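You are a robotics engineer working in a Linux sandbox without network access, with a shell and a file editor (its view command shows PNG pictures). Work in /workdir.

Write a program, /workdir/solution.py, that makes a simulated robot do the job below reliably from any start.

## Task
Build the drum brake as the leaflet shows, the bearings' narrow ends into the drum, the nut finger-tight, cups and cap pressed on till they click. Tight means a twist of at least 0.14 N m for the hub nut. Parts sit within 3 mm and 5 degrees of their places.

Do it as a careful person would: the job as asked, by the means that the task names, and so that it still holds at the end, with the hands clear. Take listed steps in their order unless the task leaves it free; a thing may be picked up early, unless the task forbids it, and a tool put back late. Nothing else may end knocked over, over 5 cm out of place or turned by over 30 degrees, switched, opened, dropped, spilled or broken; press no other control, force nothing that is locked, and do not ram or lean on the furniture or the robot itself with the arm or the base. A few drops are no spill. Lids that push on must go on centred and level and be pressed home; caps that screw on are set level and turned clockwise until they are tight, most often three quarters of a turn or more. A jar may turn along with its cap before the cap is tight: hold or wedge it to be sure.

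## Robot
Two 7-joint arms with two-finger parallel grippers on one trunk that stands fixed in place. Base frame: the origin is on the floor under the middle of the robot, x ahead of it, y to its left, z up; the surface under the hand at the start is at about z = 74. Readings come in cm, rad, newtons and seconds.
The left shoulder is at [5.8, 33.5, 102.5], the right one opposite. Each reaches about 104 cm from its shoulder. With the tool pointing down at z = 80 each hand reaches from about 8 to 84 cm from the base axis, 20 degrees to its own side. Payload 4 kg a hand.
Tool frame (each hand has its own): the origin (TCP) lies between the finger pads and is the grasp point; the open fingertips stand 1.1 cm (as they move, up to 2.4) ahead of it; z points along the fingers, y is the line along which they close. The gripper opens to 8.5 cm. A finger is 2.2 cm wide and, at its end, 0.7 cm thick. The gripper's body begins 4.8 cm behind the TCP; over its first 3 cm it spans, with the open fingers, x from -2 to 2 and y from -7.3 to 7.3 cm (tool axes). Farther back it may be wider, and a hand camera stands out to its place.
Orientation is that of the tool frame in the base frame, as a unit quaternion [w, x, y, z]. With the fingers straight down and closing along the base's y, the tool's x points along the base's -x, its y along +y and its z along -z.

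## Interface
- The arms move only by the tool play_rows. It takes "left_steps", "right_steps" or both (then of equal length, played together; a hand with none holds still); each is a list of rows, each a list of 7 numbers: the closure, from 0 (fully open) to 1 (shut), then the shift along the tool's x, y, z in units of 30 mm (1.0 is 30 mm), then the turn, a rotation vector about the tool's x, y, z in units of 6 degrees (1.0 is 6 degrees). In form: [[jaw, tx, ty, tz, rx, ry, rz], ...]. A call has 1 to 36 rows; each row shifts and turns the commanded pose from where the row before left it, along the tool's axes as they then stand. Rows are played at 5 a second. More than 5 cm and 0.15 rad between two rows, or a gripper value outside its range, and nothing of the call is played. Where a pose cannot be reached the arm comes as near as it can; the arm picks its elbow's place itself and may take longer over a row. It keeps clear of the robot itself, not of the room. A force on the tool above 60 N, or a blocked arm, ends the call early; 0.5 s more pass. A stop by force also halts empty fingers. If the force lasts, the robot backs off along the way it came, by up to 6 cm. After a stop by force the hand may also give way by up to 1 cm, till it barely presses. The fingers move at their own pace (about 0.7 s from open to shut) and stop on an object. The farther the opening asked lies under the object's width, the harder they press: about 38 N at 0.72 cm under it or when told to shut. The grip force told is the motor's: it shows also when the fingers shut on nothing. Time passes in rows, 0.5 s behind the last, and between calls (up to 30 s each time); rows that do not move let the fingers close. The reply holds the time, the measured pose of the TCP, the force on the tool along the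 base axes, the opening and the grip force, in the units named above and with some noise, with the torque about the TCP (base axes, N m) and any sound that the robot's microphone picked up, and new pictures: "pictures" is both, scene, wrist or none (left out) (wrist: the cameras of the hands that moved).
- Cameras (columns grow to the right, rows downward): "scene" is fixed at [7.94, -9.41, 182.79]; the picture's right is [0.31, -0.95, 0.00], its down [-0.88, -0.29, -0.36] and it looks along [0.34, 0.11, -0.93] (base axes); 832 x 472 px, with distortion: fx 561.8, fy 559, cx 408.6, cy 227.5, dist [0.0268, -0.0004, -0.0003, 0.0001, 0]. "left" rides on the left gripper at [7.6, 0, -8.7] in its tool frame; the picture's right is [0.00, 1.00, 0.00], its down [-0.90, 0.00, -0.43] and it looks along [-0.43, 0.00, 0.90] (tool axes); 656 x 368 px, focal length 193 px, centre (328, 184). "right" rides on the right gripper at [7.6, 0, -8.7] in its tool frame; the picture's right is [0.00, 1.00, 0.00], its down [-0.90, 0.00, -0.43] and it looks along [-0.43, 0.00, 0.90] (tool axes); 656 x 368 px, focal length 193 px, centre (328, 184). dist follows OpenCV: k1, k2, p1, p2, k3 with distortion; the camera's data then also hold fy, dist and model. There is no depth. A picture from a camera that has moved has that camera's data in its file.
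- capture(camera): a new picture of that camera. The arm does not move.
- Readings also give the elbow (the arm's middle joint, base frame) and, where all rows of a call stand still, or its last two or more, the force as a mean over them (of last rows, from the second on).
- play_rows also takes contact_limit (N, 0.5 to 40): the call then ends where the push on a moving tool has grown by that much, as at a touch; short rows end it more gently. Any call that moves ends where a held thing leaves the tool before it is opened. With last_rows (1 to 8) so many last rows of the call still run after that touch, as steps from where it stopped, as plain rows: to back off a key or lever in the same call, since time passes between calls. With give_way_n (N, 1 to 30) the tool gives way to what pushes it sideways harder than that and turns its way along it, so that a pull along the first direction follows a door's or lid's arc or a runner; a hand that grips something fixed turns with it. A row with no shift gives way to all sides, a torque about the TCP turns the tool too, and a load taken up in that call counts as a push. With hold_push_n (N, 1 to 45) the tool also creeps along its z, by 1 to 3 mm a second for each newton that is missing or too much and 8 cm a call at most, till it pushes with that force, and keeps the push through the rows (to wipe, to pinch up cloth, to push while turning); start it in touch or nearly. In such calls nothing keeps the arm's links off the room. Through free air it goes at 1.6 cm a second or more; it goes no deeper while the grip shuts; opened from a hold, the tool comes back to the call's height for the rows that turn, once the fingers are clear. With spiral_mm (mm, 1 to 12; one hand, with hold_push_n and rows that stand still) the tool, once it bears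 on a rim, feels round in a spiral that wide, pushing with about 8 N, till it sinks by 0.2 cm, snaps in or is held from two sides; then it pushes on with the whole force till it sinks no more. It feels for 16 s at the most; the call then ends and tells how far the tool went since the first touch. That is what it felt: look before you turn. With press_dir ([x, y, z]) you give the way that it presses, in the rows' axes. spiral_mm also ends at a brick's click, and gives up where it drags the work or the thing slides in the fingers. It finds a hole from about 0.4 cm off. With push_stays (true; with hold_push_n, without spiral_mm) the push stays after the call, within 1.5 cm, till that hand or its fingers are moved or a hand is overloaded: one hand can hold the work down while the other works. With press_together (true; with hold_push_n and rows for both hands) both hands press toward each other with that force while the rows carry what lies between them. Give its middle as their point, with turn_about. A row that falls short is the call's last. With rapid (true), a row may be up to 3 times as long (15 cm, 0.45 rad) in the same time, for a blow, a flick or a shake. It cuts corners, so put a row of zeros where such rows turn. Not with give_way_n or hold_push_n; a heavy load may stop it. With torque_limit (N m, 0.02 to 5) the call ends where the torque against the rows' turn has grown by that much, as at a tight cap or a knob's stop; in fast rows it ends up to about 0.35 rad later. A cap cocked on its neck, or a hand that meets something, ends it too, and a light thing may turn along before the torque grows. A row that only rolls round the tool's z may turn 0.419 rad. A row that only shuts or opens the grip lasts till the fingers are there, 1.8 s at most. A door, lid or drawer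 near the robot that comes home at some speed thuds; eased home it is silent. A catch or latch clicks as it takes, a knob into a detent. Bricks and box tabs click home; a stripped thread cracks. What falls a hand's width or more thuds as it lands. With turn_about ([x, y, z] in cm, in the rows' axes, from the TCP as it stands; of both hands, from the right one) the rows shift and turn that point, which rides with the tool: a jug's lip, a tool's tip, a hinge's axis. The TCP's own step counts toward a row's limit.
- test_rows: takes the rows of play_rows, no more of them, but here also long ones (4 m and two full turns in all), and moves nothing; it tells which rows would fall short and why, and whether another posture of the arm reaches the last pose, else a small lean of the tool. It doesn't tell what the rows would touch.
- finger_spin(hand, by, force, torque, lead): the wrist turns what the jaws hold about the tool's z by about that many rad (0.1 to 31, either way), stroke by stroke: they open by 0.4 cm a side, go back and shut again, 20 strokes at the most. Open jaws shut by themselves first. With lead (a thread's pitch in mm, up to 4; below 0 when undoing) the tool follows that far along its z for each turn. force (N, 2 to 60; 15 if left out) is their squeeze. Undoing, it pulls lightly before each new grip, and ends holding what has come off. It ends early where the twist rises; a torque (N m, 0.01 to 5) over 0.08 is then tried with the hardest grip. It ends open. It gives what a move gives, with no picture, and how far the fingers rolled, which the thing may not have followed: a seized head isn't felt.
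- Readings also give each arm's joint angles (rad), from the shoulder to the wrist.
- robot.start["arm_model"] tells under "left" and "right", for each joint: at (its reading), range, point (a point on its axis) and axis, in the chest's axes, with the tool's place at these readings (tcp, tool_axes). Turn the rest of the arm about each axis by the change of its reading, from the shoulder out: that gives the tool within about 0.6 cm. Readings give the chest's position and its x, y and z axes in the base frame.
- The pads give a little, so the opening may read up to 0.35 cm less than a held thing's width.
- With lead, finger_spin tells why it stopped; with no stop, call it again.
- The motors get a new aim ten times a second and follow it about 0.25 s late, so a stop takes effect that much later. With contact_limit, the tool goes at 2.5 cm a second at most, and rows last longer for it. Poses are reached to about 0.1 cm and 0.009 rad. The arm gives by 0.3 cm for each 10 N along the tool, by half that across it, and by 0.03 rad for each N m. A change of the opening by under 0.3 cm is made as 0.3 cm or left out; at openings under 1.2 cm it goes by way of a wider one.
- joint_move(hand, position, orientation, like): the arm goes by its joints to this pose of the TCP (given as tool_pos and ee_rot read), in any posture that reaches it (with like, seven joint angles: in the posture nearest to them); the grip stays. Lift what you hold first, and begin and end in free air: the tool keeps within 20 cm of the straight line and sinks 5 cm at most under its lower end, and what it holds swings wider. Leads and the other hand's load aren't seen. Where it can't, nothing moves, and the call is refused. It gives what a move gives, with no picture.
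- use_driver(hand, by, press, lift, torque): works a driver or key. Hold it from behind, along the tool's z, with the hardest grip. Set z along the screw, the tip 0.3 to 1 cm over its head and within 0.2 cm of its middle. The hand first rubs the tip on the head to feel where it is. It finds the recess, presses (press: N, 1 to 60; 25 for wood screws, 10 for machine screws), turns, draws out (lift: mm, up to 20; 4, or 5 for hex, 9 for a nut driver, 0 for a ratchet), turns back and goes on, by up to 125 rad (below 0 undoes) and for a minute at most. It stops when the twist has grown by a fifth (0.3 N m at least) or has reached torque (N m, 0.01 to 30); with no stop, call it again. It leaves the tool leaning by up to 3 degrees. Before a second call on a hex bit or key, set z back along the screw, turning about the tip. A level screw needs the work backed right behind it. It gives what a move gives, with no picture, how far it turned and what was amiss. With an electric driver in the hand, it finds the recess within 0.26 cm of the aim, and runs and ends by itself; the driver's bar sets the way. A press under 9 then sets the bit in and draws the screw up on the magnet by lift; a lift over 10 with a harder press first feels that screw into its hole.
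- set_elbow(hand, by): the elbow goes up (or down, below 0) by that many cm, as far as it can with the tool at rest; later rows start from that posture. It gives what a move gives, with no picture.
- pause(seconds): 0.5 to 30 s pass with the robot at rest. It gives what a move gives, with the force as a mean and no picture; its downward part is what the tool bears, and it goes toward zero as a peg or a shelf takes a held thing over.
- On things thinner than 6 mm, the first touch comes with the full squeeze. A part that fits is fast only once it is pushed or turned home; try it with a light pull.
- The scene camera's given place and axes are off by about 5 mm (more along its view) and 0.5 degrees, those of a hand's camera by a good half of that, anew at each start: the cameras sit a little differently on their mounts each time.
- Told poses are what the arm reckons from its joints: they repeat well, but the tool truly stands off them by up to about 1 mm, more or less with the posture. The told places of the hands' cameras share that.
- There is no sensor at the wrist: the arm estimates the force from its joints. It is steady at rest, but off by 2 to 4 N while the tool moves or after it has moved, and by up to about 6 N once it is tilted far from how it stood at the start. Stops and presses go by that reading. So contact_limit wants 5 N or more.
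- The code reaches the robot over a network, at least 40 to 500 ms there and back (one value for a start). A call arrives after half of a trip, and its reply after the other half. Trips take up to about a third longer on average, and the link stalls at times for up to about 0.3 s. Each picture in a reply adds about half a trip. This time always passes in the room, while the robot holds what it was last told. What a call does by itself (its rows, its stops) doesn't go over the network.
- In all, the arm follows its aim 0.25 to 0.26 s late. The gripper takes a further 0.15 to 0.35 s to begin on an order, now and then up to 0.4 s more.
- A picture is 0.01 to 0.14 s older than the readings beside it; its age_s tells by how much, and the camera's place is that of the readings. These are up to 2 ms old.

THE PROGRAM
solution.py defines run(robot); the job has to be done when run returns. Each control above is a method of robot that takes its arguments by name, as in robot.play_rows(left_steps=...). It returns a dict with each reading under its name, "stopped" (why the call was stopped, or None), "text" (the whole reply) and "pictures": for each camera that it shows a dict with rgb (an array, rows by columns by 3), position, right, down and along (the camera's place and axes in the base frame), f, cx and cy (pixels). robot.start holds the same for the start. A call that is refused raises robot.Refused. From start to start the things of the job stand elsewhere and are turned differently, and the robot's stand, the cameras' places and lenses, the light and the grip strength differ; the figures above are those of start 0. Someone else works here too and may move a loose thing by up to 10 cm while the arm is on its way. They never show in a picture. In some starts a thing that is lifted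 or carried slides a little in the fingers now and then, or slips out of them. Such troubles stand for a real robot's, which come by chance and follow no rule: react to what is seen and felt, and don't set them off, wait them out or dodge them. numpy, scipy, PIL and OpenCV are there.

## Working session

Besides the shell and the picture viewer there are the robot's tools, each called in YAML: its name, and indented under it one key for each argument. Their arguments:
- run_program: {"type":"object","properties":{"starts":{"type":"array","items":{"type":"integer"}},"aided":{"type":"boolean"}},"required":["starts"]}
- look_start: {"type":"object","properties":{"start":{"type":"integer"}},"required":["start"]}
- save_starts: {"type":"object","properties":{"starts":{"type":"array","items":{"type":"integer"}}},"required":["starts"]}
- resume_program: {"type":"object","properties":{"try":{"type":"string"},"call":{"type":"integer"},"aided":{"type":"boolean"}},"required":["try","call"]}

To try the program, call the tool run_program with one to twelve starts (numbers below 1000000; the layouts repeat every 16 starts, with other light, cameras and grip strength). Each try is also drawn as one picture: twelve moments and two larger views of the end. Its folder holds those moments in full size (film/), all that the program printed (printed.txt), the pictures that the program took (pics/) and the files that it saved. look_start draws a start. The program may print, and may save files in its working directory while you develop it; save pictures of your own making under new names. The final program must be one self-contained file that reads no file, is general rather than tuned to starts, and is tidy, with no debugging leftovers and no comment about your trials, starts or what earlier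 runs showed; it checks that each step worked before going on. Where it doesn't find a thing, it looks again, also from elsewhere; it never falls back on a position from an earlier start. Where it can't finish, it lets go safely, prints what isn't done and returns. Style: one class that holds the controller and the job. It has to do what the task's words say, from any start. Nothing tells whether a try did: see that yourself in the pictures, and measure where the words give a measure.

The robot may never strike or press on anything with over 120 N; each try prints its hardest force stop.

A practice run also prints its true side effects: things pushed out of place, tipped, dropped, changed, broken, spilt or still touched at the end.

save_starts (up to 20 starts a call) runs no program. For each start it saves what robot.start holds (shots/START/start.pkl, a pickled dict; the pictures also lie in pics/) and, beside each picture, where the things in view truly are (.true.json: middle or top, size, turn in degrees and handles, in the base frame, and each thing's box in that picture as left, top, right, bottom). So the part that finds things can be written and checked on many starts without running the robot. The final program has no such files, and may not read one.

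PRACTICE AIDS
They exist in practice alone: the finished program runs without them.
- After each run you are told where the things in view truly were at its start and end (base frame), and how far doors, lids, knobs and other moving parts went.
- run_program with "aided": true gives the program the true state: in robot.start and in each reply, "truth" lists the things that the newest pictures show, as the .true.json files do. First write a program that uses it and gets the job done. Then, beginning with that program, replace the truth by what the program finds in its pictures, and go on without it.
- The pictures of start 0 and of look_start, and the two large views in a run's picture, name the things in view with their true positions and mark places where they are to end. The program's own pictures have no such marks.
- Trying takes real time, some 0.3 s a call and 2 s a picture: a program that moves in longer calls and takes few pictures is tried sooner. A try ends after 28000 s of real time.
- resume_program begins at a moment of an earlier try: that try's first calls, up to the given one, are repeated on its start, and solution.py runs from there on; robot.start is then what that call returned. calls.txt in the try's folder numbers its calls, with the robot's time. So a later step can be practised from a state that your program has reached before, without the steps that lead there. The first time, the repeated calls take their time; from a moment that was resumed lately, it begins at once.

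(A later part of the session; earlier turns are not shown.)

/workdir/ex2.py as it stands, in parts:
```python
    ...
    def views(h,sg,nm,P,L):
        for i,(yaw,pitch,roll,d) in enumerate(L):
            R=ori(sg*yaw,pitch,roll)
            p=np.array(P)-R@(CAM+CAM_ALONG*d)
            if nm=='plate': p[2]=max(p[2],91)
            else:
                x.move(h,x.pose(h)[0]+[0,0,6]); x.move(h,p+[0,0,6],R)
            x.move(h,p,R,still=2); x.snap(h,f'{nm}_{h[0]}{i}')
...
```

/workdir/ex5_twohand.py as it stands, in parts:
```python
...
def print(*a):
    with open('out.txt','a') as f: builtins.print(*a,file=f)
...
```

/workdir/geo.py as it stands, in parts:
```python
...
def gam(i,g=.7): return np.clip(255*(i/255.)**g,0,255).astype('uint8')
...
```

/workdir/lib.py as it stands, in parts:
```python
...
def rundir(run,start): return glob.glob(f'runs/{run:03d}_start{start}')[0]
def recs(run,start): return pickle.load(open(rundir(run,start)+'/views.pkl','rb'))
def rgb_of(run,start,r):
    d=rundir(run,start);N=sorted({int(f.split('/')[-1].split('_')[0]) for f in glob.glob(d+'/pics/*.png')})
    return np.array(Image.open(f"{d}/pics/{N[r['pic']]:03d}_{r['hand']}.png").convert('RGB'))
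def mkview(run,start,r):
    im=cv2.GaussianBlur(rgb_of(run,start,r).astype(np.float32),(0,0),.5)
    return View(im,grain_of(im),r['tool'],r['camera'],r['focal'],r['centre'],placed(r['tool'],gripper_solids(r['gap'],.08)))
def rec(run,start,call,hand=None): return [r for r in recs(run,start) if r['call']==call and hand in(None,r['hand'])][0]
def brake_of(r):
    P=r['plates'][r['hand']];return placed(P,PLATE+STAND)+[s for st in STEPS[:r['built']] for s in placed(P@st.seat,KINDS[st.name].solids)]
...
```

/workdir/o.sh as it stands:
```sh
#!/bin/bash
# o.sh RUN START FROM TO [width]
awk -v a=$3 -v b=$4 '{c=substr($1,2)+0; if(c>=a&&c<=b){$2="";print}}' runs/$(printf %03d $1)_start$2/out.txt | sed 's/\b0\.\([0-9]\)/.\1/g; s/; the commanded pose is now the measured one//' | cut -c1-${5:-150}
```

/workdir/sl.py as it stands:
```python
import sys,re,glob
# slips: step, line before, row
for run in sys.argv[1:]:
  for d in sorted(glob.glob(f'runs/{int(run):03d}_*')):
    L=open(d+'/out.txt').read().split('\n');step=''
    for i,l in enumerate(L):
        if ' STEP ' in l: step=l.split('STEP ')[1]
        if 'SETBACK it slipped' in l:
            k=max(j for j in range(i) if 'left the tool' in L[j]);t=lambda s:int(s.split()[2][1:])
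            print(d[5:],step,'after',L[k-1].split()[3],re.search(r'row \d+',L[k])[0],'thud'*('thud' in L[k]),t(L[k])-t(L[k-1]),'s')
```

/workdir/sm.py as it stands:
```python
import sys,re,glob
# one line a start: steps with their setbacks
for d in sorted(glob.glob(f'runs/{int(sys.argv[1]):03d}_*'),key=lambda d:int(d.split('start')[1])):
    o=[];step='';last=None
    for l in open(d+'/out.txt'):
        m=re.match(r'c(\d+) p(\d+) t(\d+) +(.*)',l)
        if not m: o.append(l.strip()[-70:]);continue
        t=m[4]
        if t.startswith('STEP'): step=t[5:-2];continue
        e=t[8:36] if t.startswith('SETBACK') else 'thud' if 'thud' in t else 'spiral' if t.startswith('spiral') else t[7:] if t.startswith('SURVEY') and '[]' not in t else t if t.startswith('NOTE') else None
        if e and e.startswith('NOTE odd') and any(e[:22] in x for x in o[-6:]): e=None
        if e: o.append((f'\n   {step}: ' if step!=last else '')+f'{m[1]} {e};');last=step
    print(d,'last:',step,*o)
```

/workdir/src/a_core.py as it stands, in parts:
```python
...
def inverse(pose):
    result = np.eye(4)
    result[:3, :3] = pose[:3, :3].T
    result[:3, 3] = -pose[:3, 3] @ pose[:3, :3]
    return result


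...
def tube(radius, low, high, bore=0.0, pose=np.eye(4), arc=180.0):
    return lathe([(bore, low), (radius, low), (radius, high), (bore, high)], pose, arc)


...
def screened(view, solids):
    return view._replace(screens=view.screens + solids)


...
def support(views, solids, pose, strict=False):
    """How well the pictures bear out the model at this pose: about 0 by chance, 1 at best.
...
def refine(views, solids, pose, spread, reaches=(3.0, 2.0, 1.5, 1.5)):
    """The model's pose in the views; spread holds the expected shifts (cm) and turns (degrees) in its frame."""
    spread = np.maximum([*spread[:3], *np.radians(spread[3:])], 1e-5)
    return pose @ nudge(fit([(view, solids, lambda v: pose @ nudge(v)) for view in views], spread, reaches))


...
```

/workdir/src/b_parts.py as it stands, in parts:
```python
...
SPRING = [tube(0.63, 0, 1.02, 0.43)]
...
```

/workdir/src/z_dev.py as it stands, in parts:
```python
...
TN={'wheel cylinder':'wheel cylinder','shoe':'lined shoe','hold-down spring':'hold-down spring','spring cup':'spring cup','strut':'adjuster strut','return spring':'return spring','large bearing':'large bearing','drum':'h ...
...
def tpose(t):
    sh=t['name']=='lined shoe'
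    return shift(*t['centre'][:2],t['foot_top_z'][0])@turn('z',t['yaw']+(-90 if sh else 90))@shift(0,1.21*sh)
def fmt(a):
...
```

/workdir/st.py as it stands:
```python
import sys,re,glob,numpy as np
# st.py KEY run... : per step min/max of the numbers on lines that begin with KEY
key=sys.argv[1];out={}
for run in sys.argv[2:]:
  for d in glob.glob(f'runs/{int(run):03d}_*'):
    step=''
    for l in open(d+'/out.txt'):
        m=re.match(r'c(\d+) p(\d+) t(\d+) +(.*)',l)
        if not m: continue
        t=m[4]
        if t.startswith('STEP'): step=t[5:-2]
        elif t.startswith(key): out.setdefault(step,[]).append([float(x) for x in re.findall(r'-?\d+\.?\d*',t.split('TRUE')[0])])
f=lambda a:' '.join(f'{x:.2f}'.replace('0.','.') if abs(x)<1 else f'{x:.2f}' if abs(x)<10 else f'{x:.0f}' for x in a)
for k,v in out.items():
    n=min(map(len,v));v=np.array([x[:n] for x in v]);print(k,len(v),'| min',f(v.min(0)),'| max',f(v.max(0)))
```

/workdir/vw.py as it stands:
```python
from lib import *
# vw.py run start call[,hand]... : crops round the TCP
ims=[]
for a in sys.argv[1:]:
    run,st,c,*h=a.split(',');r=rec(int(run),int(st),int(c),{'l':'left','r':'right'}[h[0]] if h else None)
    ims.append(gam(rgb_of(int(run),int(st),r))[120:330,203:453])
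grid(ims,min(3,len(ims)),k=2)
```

run_program:
  starts: [26,28,29,16,20,23,25,27]
  aided: true

```text
start 26: the program ran to its end; ended at 1096 s after 529 calls; force stops 0; side effects: none; picture: runs/028_start26/film.png
truly, at the start (base frame, cm): wheel cylinder middle [38.5, -9.2, 75.8], turned -88.0 degrees; lined shoe middle [57.1, 18.2, 75.5], turned 83.0 degrees; hold-down spring middle [30.4, 10.6, 74.5], turned -125.0 degrees; lined shoe middle [52.1, 31.7, 75.5], turned 76.0 degrees; hold-down spring middle [36.2, 2.8, 74.5], turned -96.0 degrees; adjuster strut middle [35.5, 34.1, 74.8], turned -87.0 degrees; return spring middle [39.8, 16.0, 74.6], turned -115.0 degrees; large bearing middle [36.8, -20.6, 74.7], turned -90.0 degrees; hub drum middle [52.5, -18.7, 77.3], turned -86.0 degrees; small bearing middle [38.1, -28.3, 74.6], turned -107.0 degrees; thrust washer middle [40.1, -35.0, 75.3], turned -52.0 degrees; spring cup middle [41.1, 1.6, 74.4], turned -62.0 degrees; spring cup middle [35.5, -15.6, 74.4], turned -104.0 degrees; hub nut middle [37.2, -40.8, 74.6], turned -105.0 degrees; grease cap middle [59.8, -42.0, 75.9], turned -123.0 degrees
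truly, at the end (base frame, cm): hub drum middle [54.0, 3.0, 82.6], turned -90.0 degrees; washer rest middle [40.1, -35.0, 74.6], turned -52.0 degrees
The brake is built.

start 28: the program ran to its end; ended at 1132 s after 470 calls; force stops 0; side effects: none; picture: runs/028_start28/film.png
truly, at the start (base frame, cm): wheel cylinder middle [31.3, -14.0, 75.8], turned -90.0 degrees; lined shoe middle [59.4, 20.2, 75.5], turned 90.0 degrees; hold-down spring middle [46.5, 19.0, 74.5], turned -77.0 degrees; lined shoe middle [50.7, 34.0, 75.5], turned 72.0 degrees; hold-down spring middle [40.6, 13.1, 74.5], turned -118.0 degrees; adjuster strut middle [32.2, 25.4, 74.8], turned -76.0 degrees; return spring middle [38.1, 24.1, 74.6], turned -84.0 degrees; large bearing middle [31.8, -21.8, 74.7], turned -89.0 degrees; hub drum middle [51.7, -20.4, 77.3], turned -100.0 degrees; small bearing middle [32.6, -29.2, 74.6], turned -113.0 degrees; thrust washer middle [46.3, -37.3, 75.3], turned -89.0 degrees; spring cup middle [31.6, 0.9, 74.4], turned -115.0 degrees; spring cup middle [30.1, 6.3, 74.4], turned -74.0 degrees; hub nut middle [39.5, -35.8, 74.6], turned -75.0 degrees; grease cap middle [64.4, -38.4, 75.9], turned -109.0 degrees; washer rest middle [46.3, -37.3, 74.6], turned -89.0 degrees
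truly, at the end (base frame, cm): hub drum middle [54.0, 3.0, 82.6], turned -90.0 degrees; washer rest middle [46.3, -37.3, 74.6], turned -89.0 degrees
The brake is built.

start 29: the program ran to its end; ended at 1157 s after 545 calls; force stops 0; side effects: none; picture: runs/028_start29/film.png
truly, at the start (base frame, cm): wheel cylinder middle [40.3, -8.2, 75.8], turned -75.0 degrees; lined shoe middle [52.4, 18.1, 75.5], turned 74.0 degrees; hold-down spring middle [39.5, 13.9, 74.5], turned -129.0 degrees; lined shoe middle [51.6, 31.3, 75.5], turned 80.0 degrees; hold-down spring middle [41.5, 0.0, 74.5], turned -98.0 degrees; adjuster strut middle [34.9, 20.5, 74.8], turned -92.0 degrees; return spring middle [39.9, 31.7, 74.6], turned -98.0 degrees; large bearing middle [33.2, -21.8, 74.7], turned -95.0 degrees; hub drum middle [56.6, -21.8, 77.3], turned -100.0 degrees; small bearing middle [40.8, -28.2, 74.6], turned -115.0 degrees; thrust washer middle [48.0, -41.1, 75.3], turned -87.0 degrees; spring cup middle [38.9, 4.3, 74.4], turned -59.0 degrees; spring cup middle [31.2, -4.1, 74.4], turned -83.0 degrees; hub nut middle [34.0, -35.2, 74.6], turned -82.0 degrees; grease cap middle [56.9, -38.0, 75.9], turned -92.0 degrees
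truly, at the end (base frame, cm): 
Stopped at the small bearing: it is no longer where it was. Not fitted: small bearing, washer, nut, cap.

start 16: the program ran to its end; ended at 1116 s after 443 calls; force stops 0; side effects: none; picture: runs/028_start16/film.png
truly, at the start (base frame, cm): wheel cylinder middle [39.5, -9.4, 75.8], turned -76.0 degrees; lined shoe middle [54.0, 18.6, 75.5], turned 86.0 degrees; hold-down spring middle [39.8, 8.1, 74.5], turned -81.0 degrees; lined shoe middle [51.7, 31.3, 75.5], turned 73.0 degrees; hold-down spring middle [34.3, 6.8, 74.5], turned -65.0 degrees; adjuster strut middle [32.0, 27.8, 74.8], turned -109.0 degrees; return spring middle [39.4, 19.0, 74.6], turned -86.0 degrees; large bearing middle [33.4, -22.0, 74.7], turned -86.0 degrees; hub drum middle [55.9, -21.2, 77.3], turned -87.0 degrees; small bearing middle [40.6, -24.5, 74.6], turned -88.0 degrees; thrust washer middle [41.4, -38.0, 75.3], turned -117.0 degrees; spring cup middle [43.0, -2.0, 74.4], turned -60.0 degrees; spring cup middle [39.9, -15.6, 74.4], turned -88.0 degrees; hub nut middle [34.8, -32.0, 74.6], turned -75.0 degrees; grease cap middle [52.3, -41.2, 75.9], turned -101.0 degrees; leaflet middle [78.8, 15.7, 87.3], turned -97.0 degrees
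truly, at the end (base frame, cm): large bearing middle [54.0, 3.0, 80.9], turned -45.0 degrees; hub drum middle [54.0, 3.1, 82.6], turned -90.0 degrees; small bearing middle [54.0, 3.0, 85.2], turned 172.0 degrees; thrust washer middle [54.0, 3.0, 86.0], turned 0.0 degrees; hub nut middle [54.0, 3.0, 86.9], turned 30.0 degrees; grease cap middle [54.0, 3.1, 87.1], turned -5.0 degrees; washer rest middle [41.4, -38.0, 74.6], turned -117.0 degrees
The brake is built.

start 20: the program ran to its end; ended at 941 s after 433 calls; force stops 0; side effects: none; picture: runs/028_start20/film.png
truly, at the start (base frame, cm): wheel cylinder middle [37.1, -10.3, 75.8], turned -93.0 degrees; lined shoe middle [51.8, 18.6, 75.5], turned 102.0 degrees; hold-down spring middle [38.0, 2.5, 74.5], turned -75.0 degrees; lined shoe middle [59.5, 32.7, 75.5], turned 90.0 degrees; hold-down spring middle [41.0, 8.7, 74.5], turned -112.0 degrees; adjuster strut middle [33.9, 23.6, 74.8], turned -72.0 degrees; return spring middle [39.9, 26.2, 74.6], turned -98.0 degrees; large bearing middle [37.8, -20.2, 74.7], turned -104.0 degrees; hub drum middle [57.3, -16.7, 77.3], turned -77.0 degrees; small bearing middle [38.3, -27.6, 74.6], turned -117.0 degrees; thrust washer middle [45.8, -37.9, 75.3], turned -123.0 degrees; spring cup middle [39.1, -1.6, 74.4], turned -105.0 degrees; spring cup middle [33.0, -2.7, 74.4], turned -103.0 degrees; hub nut middle [45.7, -31.5, 74.6], turned -70.0 degrees; grease cap middle [64.2, -37.5, 75.9], turned -94.0 degrees; washer rest middle [45.8, -37.9, 74.6], turned -123.0 degrees
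truly, at the end (base frame, cm): large bearing middle [54.0, 3.0, 80.9], turned -75.0 degrees; hub drum middle [53.9, 3.0, 82.6], turned -90.0 degrees; small bearing middle [54.0, 3.0, 85.2], turned 144.0 degrees; thrust washer middle [54.0, 3.0, 86.0], turned 1.0 degrees; hub nut middle [54.0, 3.0, 86.9], turned 30.0 degrees; grease cap middle [53.9, 3.0, 87.1], turned -4.0 degrees; washer rest middle [45.8, -37.9, 74.6], turned -123.0 degrees
The brake is built.

start 23: the program ran to its end; ended at 1081 s after 459 calls; force stops 0; side effects: none; picture: runs/028_start23/film.png
truly, at the start (base frame, cm): wheel cylinder middle [32.5, -12.6, 75.8], turned -122.0 degrees; lined shoe middle [56.8, 17.1, 75.5], turned 87.0 degrees; hold-down spring middle [33.6, 15.5, 74.5], turned -120.0 degrees; lined shoe middle [51.4, 28.1, 75.5], turned 80.0 degrees; hold-down spring middle [29.9, 9.7, 74.5], turned -107.0 degrees; adjuster strut middle [33.2, 31.7, 74.8], turned -63.0 degrees; return spring middle [40.6, 28.1, 74.6], turned -90.0 degrees; large bearing middle [35.1, -22.2, 74.7], turned -73.0 degrees; hub drum middle [51.5, -21.4, 77.3], turned -101.0 degrees; small bearing middle [34.1, -30.0, 74.6], turned -88.0 degrees; thrust washer middle [42.2, -39.4, 75.3], turned -113.0 degrees; spring cup middle [47.8, -7.4, 74.4], turned -106.0 degrees; spring cup middle [38.4, 0.4, 74.4], turned -127.0 degrees; hub nut middle [33.4, -39.9, 74.6], turned -85.0 degrees; grease cap middle [55.5, -39.4, 75.9], turned -85.0 degrees
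truly, at the end (base frame, cm): large bearing middle [54.0, 3.0, 80.9], turned -34.0 degrees; hub drum middle [53.8, 2.9, 82.6], turned -90.0 degrees; small bearing middle [54.0, 3.0, 85.2], turned -178.0 degrees; thrust washer middle [54.0, 3.0, 86.0], turned -1.0 degrees; grease cap middle [53.8, 2.9, 87.1], turned 5.0 degrees; washer rest middle [42.2, -39.4, 74.6], turned -113.0 degrees
The brake is built.

start 25: the program ran to its end; ended at 905 s after 424 calls; force stops 0; side effects: none; picture: runs/028_start25/film.png
truly, at the start (base frame, cm): wheel cylinder middle [40.1, -13.0, 75.8], turned -82.0 degrees; lined shoe middle [51.1, 18.5, 75.5], turned 75.0 degrees; hold-down spring middle [37.4, 11.5, 74.5], turned -79.0 degrees; lined shoe middle [55.5, 33.1, 75.5], turned 111.0 degrees; hold-down spring middle [38.9, 7.6, 74.5], turned -114.0 degrees; adjuster strut middle [43.6, 36.7, 74.8], turned -92.0 degrees; return spring middle [33.1, 21.8, 74.6], turned -71.0 degrees; large bearing middle [36.0, -20.1, 74.7], turned -82.0 degrees; hub drum middle [57.8, -23.2, 77.3], turned -87.0 degrees; small bearing middle [35.7, -29.3, 74.6], turned -87.0 degrees; thrust washer middle [55.4, -38.1, 75.3], turned -79.0 degrees; spring cup middle [29.8, 3.3, 74.4], turned -88.0 degrees; spring cup middle [40.4, 1.1, 74.4], turned -57.0 degrees; hub nut middle [40.0, -40.6, 74.6], turned -103.0 degrees; grease cap middle [67.5, -38.5, 75.9], turned -90.0 degrees
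truly, at the end (base frame, cm): large bearing middle [54.0, 3.1, 80.9], turned -45.0 degrees; hub drum middle [54.1, 3.0, 82.6], turned -90.0 degrees; small bearing middle [54.0, 3.0, 85.2], turned 172.0 degrees; hub nut middle [54.0, 3.0, 86.9], turned -31.0 degrees; grease cap middle [54.1, 3.0, 87.1], turned 1.0 degrees; washer rest middle [55.4, -38.1, 74.6], turned -79.0 degrees
The brake is built.

start 27: the program ran to its end; ended at 1206 s after 451 calls; force stops 0; side effects: none; picture: runs/028_start27/film.png
truly, at the start (base frame, cm): wheel cylinder middle [40.9, -6.1, 75.8], turned -89.0 degrees; lined shoe middle [60.8, 16.4, 75.5], turned 79.0 degrees; hold-down spring middle [40.5, 1.1, 74.5], turned -93.0 degrees; lined shoe middle [61.6, 34.0, 75.5], turned 74.0 degrees; hold-down spring middle [36.9, 8.7, 74.5], turned -75.0 degrees; adjuster strut middle [45.0, 18.6, 74.8], turned -83.0 degrees; return spring middle [33.8, 28.0, 74.6], turned -125.0 degrees; large bearing middle [33.9, -13.5, 74.7], turned -68.0 degrees; hub drum middle [52.0, -22.7, 77.3], turned -98.0 degrees; small bearing middle [37.0, -26.8, 74.6], turned -80.0 degrees; thrust washer middle [54.9, -38.2, 75.3], turned -86.0 degrees; spring cup middle [42.0, 5.7, 74.4], turned -54.0 degrees; spring cup middle [36.7, -4.1, 74.4], turned -76.0 degrees; hub nut middle [45.0, -41.1, 74.6], turned -127.0 degrees; grease cap middle [66.9, -38.7, 75.9], turned -74.0 degrees
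truly, at the end (base frame, cm): hub drum middle [53.9, 3.0, 82.6], turned -90.0 degrees; small bearing middle [54.0, 3.0, 85.2], turned 180.0 degrees; hub nut middle [54.0, 3.0, 86.9], turned -30.0 degrees; grease cap middle [53.9, 3.0, 87.1], turned 16.0 degrees; washer rest middle [54.9, -38.2, 74.6], turned -86.0 degrees
The brake is built.
```

```bash
cd /workdir && python3 sm.py 28 | cut -c1-260
```

```text
runs/028_start16 last: cap 
   spring cup: 160 NOTE makeshift left 12.35 yaw 20.00 lean 0.00; 163 NOTE makeshift left 12.00 yaw 20.00 lean 0.00; 170 it has to be laid down in th; 
   small bearing: 347 NOTE unpressed 0.04 27.20 False;
runs/028_start20 last: cap 
   large bearing: 234 it slid to the fingertips; 
   drum: 301 NOTE drum again 0.11 0.03 -0.04;
runs/028_start23 last: cap 
   shoe: 79 it is no longer where it was; 
   spring cup: 183 NOTE makeshift left 15.53 yaw 60.00 lean 0.00; 185 NOTE makeshift left 12.50 yaw 60.00 lean 0.00; 192 it has to be laid down in th;
runs/028_start25 last: cap
runs/028_start26 last: cap 
   hold-down spring: 103 it has slid in the fingers; 121 it has slid in the fingers; 139 it has slid in the fingers; 155 it has slid in the fingers; 171 it has slid in the fingers; 
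   cap: 483 thud; 483 it slipped out of the finger;
runs/028_start27 last: cap 
   shoe: 77 it is no longer where it was; 
   spring cup: 178 NOTE makeshift left 13.10 yaw 150.00 lean 35.00; 180 NOTE makeshift left 12.46 yaw 150.00 lean 35.00; 187 it has to be laid down in th; 189 NOTE unwind [1.11 0.61 0.48 2.53 0.21 -0.56 -0.49];
runs/028_start28 last: cap 
   large bearing: 240 it has slid in the fingers; 
   drum: 309 NOTE drum again -0.03 0.13 -0.06; 
   cap: 424 thud; 424 it slipped out of the finger;
runs/028_start29 last: small bearing 
   shoe: 66 it slipped out of the finger; 
   drum: 311 it slipped out of the finger; 
   small bearing: 372 thud; 372 it slipped out of the finger; 393 it is no longer where it was; 408 missing [small bearing]; 412 NOTE guide True; 417 NOTE unpressed -0.43 1.30 False; 424 NOTE unpressed -0.44 3.40 False; 431 NOTE unpressed -0.45 1.90 False; 438
```

```bash
cd /workdir && ./o.sh 28 26 100 172 330 | grep -B1 "SETBACK" | grep hold | sed -E 's/TRUE (.*) yaw.*tilt ([0-9]+)/\1 t\2/; s/F\[.*\]//'; python3 sl.py 28; ./o.sh 28 29 371 413 200 | sed -E 's/F\[.*\]//'; ./o.sh 28 28 240 240 300|head -1; python3 st.py pressed 28
```

```text
c103  t204 hold .27 .07 [-.00 .00 .00 .22 -.04 -.00] [30.3, 10.7] foot 75.0 t0 [.02 .08 -1.27 -.13 -.16 -.00] at [30.47 10.72 74.95]  gap 1.4
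c121  t232 hold .30 .00 [-.02 -.02 -.01 .18 .02 .00] [33.8, 15.9] foot 89.4 t0 [.01 .65 -.82 -.10 .05 .00] at [33.96 16.00 89.36]  gap 1.4
c139  t259 hold .25 .06 [-.01 -.02 -.00 .16 .03 -.00] [33.8, 15.8] foot 89.3 t0 [.00 .52 -.63 .01 .18 .00] at [33.91 15.89 89.34]  gap 1.4
c155  t284 hold .28 -.00 [-.04 .00 .00 .19 -.07 .00] [33.9, 16.1] foot 74.9 t0 [.01 -1.01 .44 .01 .26 -.00] at [34.04 16.13 74.90]  gap 1.4
c171  t309 hold .28 -.03 [.01 .00 -.00 .13 -.01 -.00] [33.9, 16.0] foot 75.0 t0 [.02 .14 -1.19 -.06 .02 .00] at [34.11 16.11 74.94]  gap 1.36
028_start26 cap 0 after hold row 7 thud 3 s
028_start28 cap 0 after hold row 6 thud 2 s
028_start29 shoe 0 after hold row 4  2 s
028_start29 drum 0 after drum row 6  4 s
028_start29 small bearing 0 after hold row 20 thud 5 s
c371  t760 hold .81 -.00 [-.01 .00 .02 .08 -.14 -.00] TRUE [40.9, -28.2] foot 89.4 yaw -115.0 tilt 0 [-.02 -.00 .04 .04 -.05 -.00] at [40.90 -28.20 89.54]  gap 3.93
c372  t765 >> [heard: thud stopped in row 20 (right hand): the held thing left the tool]
c372  t765 SETBACK it slipped out of the fingers
c372  t765 STEP small bearing 1
c387  t793 SURVEY missing []
c387  t793 grasp right .24 yaw -40.00 lean .00
c390  t807 inspect 1.00 .42 136 moved [-.20 .24 -.00] [51.64 -18.41 -.00]
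c390  t807 grasp right .00 yaw -40.00 lean .00
c393  t811 inspect .00 .08 173 moved [-.01 .03 .00] [51.65 -18.38 -40.00]
c393  t811 SETBACK it is no longer where it was
c393  t811 STEP small bearing 2
c408  t839 SURVEY missing [small bearing]
c412  t854 RESULT .55 [.04 .00 .61 .27 -.58 -.00]
c412  t854 NOTE guide True
c240  t486 hold .11 .52 [-.03 .07 -.00 .12 -.19 .00] TRUE [53.9, 3.0] foot 88.6 yaw -45.0 tilt 1 [-.05 -.01 -.71 .37 .41 -.00] at [53.92 3.10 89.43] F[1.80 -.80 -.60] gap 4.0
spring cup 16 | min .03 3.20 | max .12 31
large bearing 8 | min -.02 26 | max .04 40
small bearing 7 | min .02 13 | max .07 40
washer 7 | min -.15 11 | max -.10 14
cap 7 | min -.01 14 | max .05 23
```

```bash
cd /workdir && cat > t10.py <<'E'
from lib import *
f=sorted(glob.glob('runs/028_start29/film/*.png'))[-1];a=np.array(Image.open(f).convert('RGB'));print(a.shape)
ims=[gam(rgb_of(28,26,rec(28,26,c)))[150:270,268:388] for c in (103,121,139)]
b=cv2.resize(np.hstack(ims),(a.shape[1],a.shape[1]//3),interpolation=cv2.INTER_CUBIC)
Image.fromarray(np.vstack([a,b]).astype(np.uint8)).save('v/a.png')
E
python3 t10.py; ./o.sh 28 26 481 483 200 | cut -c1-120;  ./o.sh 28 28 422 424 200| cut -c1-120
```

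```text
(400, 640, 3)
c482  t1007 hold .61 .00 [.05 -.01 .01 -.18 .10 .00] TRUE [59.8, -42.0] foot 75.0 yaw -123.0 tilt 0 [.05 -.00 .01 -.17 .
c483  t1010 >> [heard: thud stopped in row 7 (right hand): the held thing left the tool]
c483  t1010 SETBACK it slipped out of the fingers
c483  t1010 STEP cap 1
c423  t1033 hold .82 .00 [-.01 -.01 -.00 -.02 .08 -.00] TRUE [64.4, -38.4] foot 89.6 yaw -109.0 tilt 0 [-.01 -.01 -.00 -
c424  t1035 >> [heard: thud stopped in row 6 (right hand): the held thing left the tool]
c424  t1035 SETBACK it slipped out of the fingers
c424  t1035 STEP cap 1
```

View /workdir/v/a.png

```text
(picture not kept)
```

```bash
cd /workdir && cat > t11.py <<'E'
from lib import *
V=[]
for d in glob.glob('runs/028_*')+glob.glob('runs/025_*'):
    run,n=map(int,re.findall(r'\d+',d))
    R=[r for r in recs(run,n) if r['built'] in(3,4) and 'check_hold' in r['by']]
    for r in R[:2]+R[-1:]: V.append((screened(mkview(run,n,r),brake_of(r)),r['tool']@r['held']))
for nm,S in dict(old=SPRING,a=[tube(.63,0,1.02)],b=[tube(.68,0,1.02)],c=[tube(.68,.1,1.02,.4)],d=[tube(.68,.1,1.0),tube(.36,.98,1.0)],e=[tube(.7,.1,1.0),tube(.42,.98,1.0)],f=[tube(.66,.05,1.0),tube(.3,.98,1.0)],g=[tube(.66,.05,1.0),tube(.38,.98,1.0)]).items():
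    o=[]
    for v,p in V:
        q=refine([v],S,p,(.1,.1,.04,1,1,0));o.append([support([v],S,q),*(inverse(v.tool)@q-inverse(v.tool)@p)[:3,3]])
    o=np.array(o);print(nm,np.percentile(o[:,0],[0,10,50]),o[:,1:].mean(0).round(3),o[:,1:].std(0).round(3))
E
python3 t11.py; python3 st.py hold 25 28 | cut -c1-42; python3 st.py "inspect 1" 25 28 | cut -c1-44;python3 st.py "inspect 0" 25 28 | cut -c1-44; python3 vw.py 28,29,390 28,29,393
```

```text
old [0.27 0.38 0.53] [-0.01  0.01 -0.  ] [0.02 0.03 0.  ]
a [0.29 0.42 0.51] [-0.01  0.01 -0.  ] [0.02 0.03 0.  ]
b [0.21 0.34 0.49] [-0.02  0.01  0.  ] [0.03 0.04 0.  ]
c [0.26 0.34 0.52] [-0.02  0.01  0.  ] [0.03 0.03 0.  ]
d [0.16 0.31 0.44] [-0.02 -0.   -0.  ] [0.04 0.06 0.01]
e [0.19 0.3  0.5 ] [-0.04  0.   -0.  ] [0.03 0.03 0.01]
f [0.15 0.22 0.38] [-0.02 -0.    0.  ] [0.02 0.04 0.  ]
g [0.17 0.32 0.48] [-0.02 -0.   -0.  ] [0.03 0.04 0.  ]
wheel cylinder 44 | min .18 -.01 -.06 -.06
shoe 85 | min .59 -.01 -.12 -.09 -.09 -.43
hold-down spring 87 | min .25 -.11 -.09 -.
spring cup 83 | min .37 -.14 -.07 -.15 -.0
strut 40 | min .63 -.27 -.03 -.02 -.12 -.6
return spring 40 | min .52 -.01 -.03 -.02 
large bearing 44 | min .11 -.01 -.05 -.06 
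small bearing 38 | min .39 -.01 -.03 -.08 
washer 31 | min .58 -.01 -.03 -.06 -.00 -.
nut 31 | min .42 .00 -.02 -.02 -.01 -.11 -
cap 34 | min .59 -.00 -.09 -.04 -.04 -.35 
wheel cylinder 19 | min 1.00 .05 221 -.98 -.
shoe 37 | min 1.00 .04 496 -.84 -1.05 -9.21 
hold-down spring 38 | min 1.00 .06 59 -.30 -
spring cup 35 | min 1.00 .70 64 -.19 -.07 -.
strut 16 | min 1.00 .70 272 -.09 -.07 -.19 |
return spring 16 | min 1.00 .63 251 -.09 -.1
large bearing 20 | min 1.00 .04 189 -.06 -.8
drum 34 | min 1.00 .61 465 -.22 -.07 -.38 | 
small bearing 22 | min 1.00 .42 132 -.34 .00
washer 14 | min 1.00 .85 139 -.07 -.10 -2.94
nut 13 | min 1.00 .04 133 -.02 -1.04 -5.80 |
cap 14 | min 1.00 .48 221 -.07 -.08 -.00 | m
wheel cylinder 18 | min .00 .50 267 -.04 -.0
shoe 35 | min .00 .68 529 -.04 -.03 -.31 | m
hold-down spring 37 | min .00 .49 40 -.02 -.
spring cup 35 | min .00 .58 63 -.05 -.05 -.0
strut 16 | min .00 .68 357 -.04 -.03 -.12 | 
return spring 16 | min .00 .66 324 -.05 -.04
large bearing 19 | min .00 .59 231 -.03 -.02
small bearing 22 | min .00 .08 167 -.06 -.03
washer 12 | min .00 .82 177 -.05 -.02 -.69 |
nut 12 | min .00 .77 169 -.05 -.02 -.56 | ma
cap 14 | min .00 .51 263 -.01 -.03 -.00 | ma
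```

View /workdir/v/a.png

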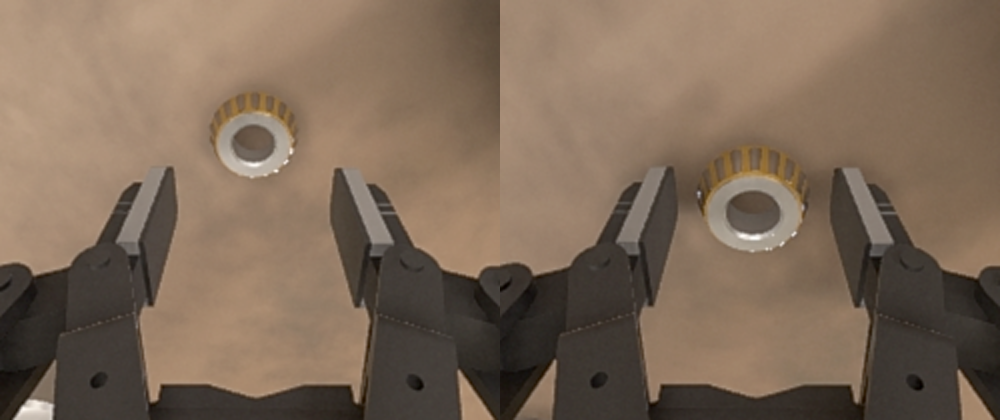

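```bash
cd /workdir; cat ex7.py | head -40; for d in runs/018_*; do grep -ih "tilt" $d/out.txt | grep -v "inspect\|hold\b" | cut -d' ' -f4- | cut -c1-110; done | head -50
```

```text
def build(s):
    s.set_up();rng=np.random.default_rng(int(s.readings['time_s']*10))
    def truths():
        T={}
        for h in sorted(SIDES,key=lambda h:h!=s.hand):
            s.use(h);s.gap[h]=8.5;s.travel(upright(42,20*SIDES[h],104,0));s.look()
            for t in DEV['truth']: T[t['name'],tuple(t['centre'])]=t
        return list(T.values())
    for rep in range(3):
        T=truths();inv={v:k for k,v in TN.items()}
        P=[Part(inv[t['name']],shift(z=.05)@tpose(t)) for t in T if t['name'] in inv and t['tilt']<5]
        for p in sorted(P,key=lambda p:p.pose[1,3]):
            if p.name in('drum','washer') or np.hypot(p.pose[0,3]-54,p.pose[1,3]-3)<13: continue
            step=[x for x in STEPS if x.name==p.name][0];s.loose=[p]+[q for q in P if q is not p]
            try:
                s.pick(step);s.move((s.raised(14),2.4));a=s.aim[s.hand];d=rng.uniform(0,6.28);v=2.4*np.array([np.cos(d),np.sin(d),0])
                s.move((shift(*-3*v)@a,2.5));l=(a[:3,:3].T@v/3).tolist();w=KINDS[p.name].width;s.held=None
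                s.note(s.robot.play_rows(**{s.hand+'_steps':[[1-(s.gap[s.hand] if i<1 else w+2)/8.5,*l,0,0,0] for i in range(6)]}),[s.hand]);s.gap[s.hand]=8.5;how='let'
            except RuntimeError as e:
                how=str(e)[:12]
                if s.held is not None: s.release()
            s.stay(5);s.stay();s.travel(upright(*p.pose[:2,3],98,0));s.look()
            L=[t for t in DEV['truth'] if t['name']==TN[p.name] and all(distance(tpose(t),q.pose)>.3 for q in P if q is not p)]
            log('DROP',p.name,'|',how,[(t['tilt'],round(np.hypot(*(tpose(t)-p.pose)[:2,3]))) for t in L])
BrakeBuilder.build=build
```

```bash
cd /workdir && cat > t12.py <<'E'
from lib import *
o={}
for d in glob.glob('runs/018_*'):
    for l in open(d+'/out.txt'):
        m=re.search(r'DROP (.*) \| let \[(.*)\]',l)
        if m: o.setdefault(m[1],[]).append(m[2].replace('[','').replace(']','').replace(' ','/'))
for k,v in o.items(): print(k,*v)
S={}
for d in glob.glob('runs/018_*'):
    for r in pickle.load(open(d+'/views.pkl','rb')):
        for t in r['truth'] or []:
            if t['tilt']>5 and t['name'] in TN.values(): S.setdefault((t['name'],t['tilt'],tuple(t['foot_top_z'])),[]).append((d[14:],r['call']))
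for k in sorted(S): print(k,S[k][0])
E
python3 t12.py
```

```text
cap 180/9 0/1 90/1 0/0 180/8
nut 90/1 90/3 0/0 0/6 0/1 0/1
large bearing 0/0 180/6 0/1  0/2 0/1 
small bearing 0/2 0/1 0/1 0/1 0/2 0/1
wheel cylinder 0/14 85/16 0/1  0/2 87/16
spring cup 0/1 0/9/0/7 90/7 90/20/180/3 0/2 0/1/0/8   0/2  0/3 180/18/0/8 180/26/0/1 
hold-down spring 180/5 0/1/180/14 0/2/180/15 0/1/180/15 0/1 0/6/0/1   0/1 90/0/0/13 90/13/90/41
return spring 0/5 0/3 0/4 103/4   180/4
shoe 165/8 180/14/90/3 0/11/180/10   90/6 
strut 0/3 83/5 0/2   0/2  0/3
('adjuster strut', 83, (73.9, 75.6)) ('3', 373)
('grease cap', 90, (73.2, 80.4)) ('4', 261)
('grease cap', 180, (74.0, 77.8)) ('3', 46)
('hold-down spring', 90, (13.8, 15.5)) ('8', 331)
('hold-down spring', 90, (73.8, 75.5)) ('8', 165)
('hold-down spring', 180, (74.0, 75.1)) ('3', 158)
('hub nut', 90, (73.4, 77.0)) ('4', 64)
('hub nut', 90, (74.0, 76.4)) ('3', 62)
('large bearing', 28, (73.5, 77.9)) ('8', 315)
('large bearing', 180, (74.0, 75.5)) ('3', 276)
('lined shoe', 90, (73.1, 81.0)) ('3', 239)
('lined shoe', 159, (73.2, 80.0)) ('3', 232)
('lined shoe', 165, (73.4, 79.2)) ('3', 207)
('lined shoe', 180, (74.0, 77.0)) ('3', 239)
('return spring', 103, (73.8, 75.4)) ('4', 224)
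('return spring', 180, (74.0, 75.2)) ('8', 363)
('spring cup', 90, (73.7, 76.0)) ('3', 308)
('spring cup', 180, (4.6, 5.4)) ('8', 133)
('spring cup', 180, (74.0, 74.8)) ('3', 325)
('wheel cylinder', 85, (73.9, 76.4)) ('3', 260)
('wheel cylinder', 87, (4.4, 6.9)) ('8', 100)
('wheel cylinder', 87, (4.5, 6.9)) ('8', 126)
```

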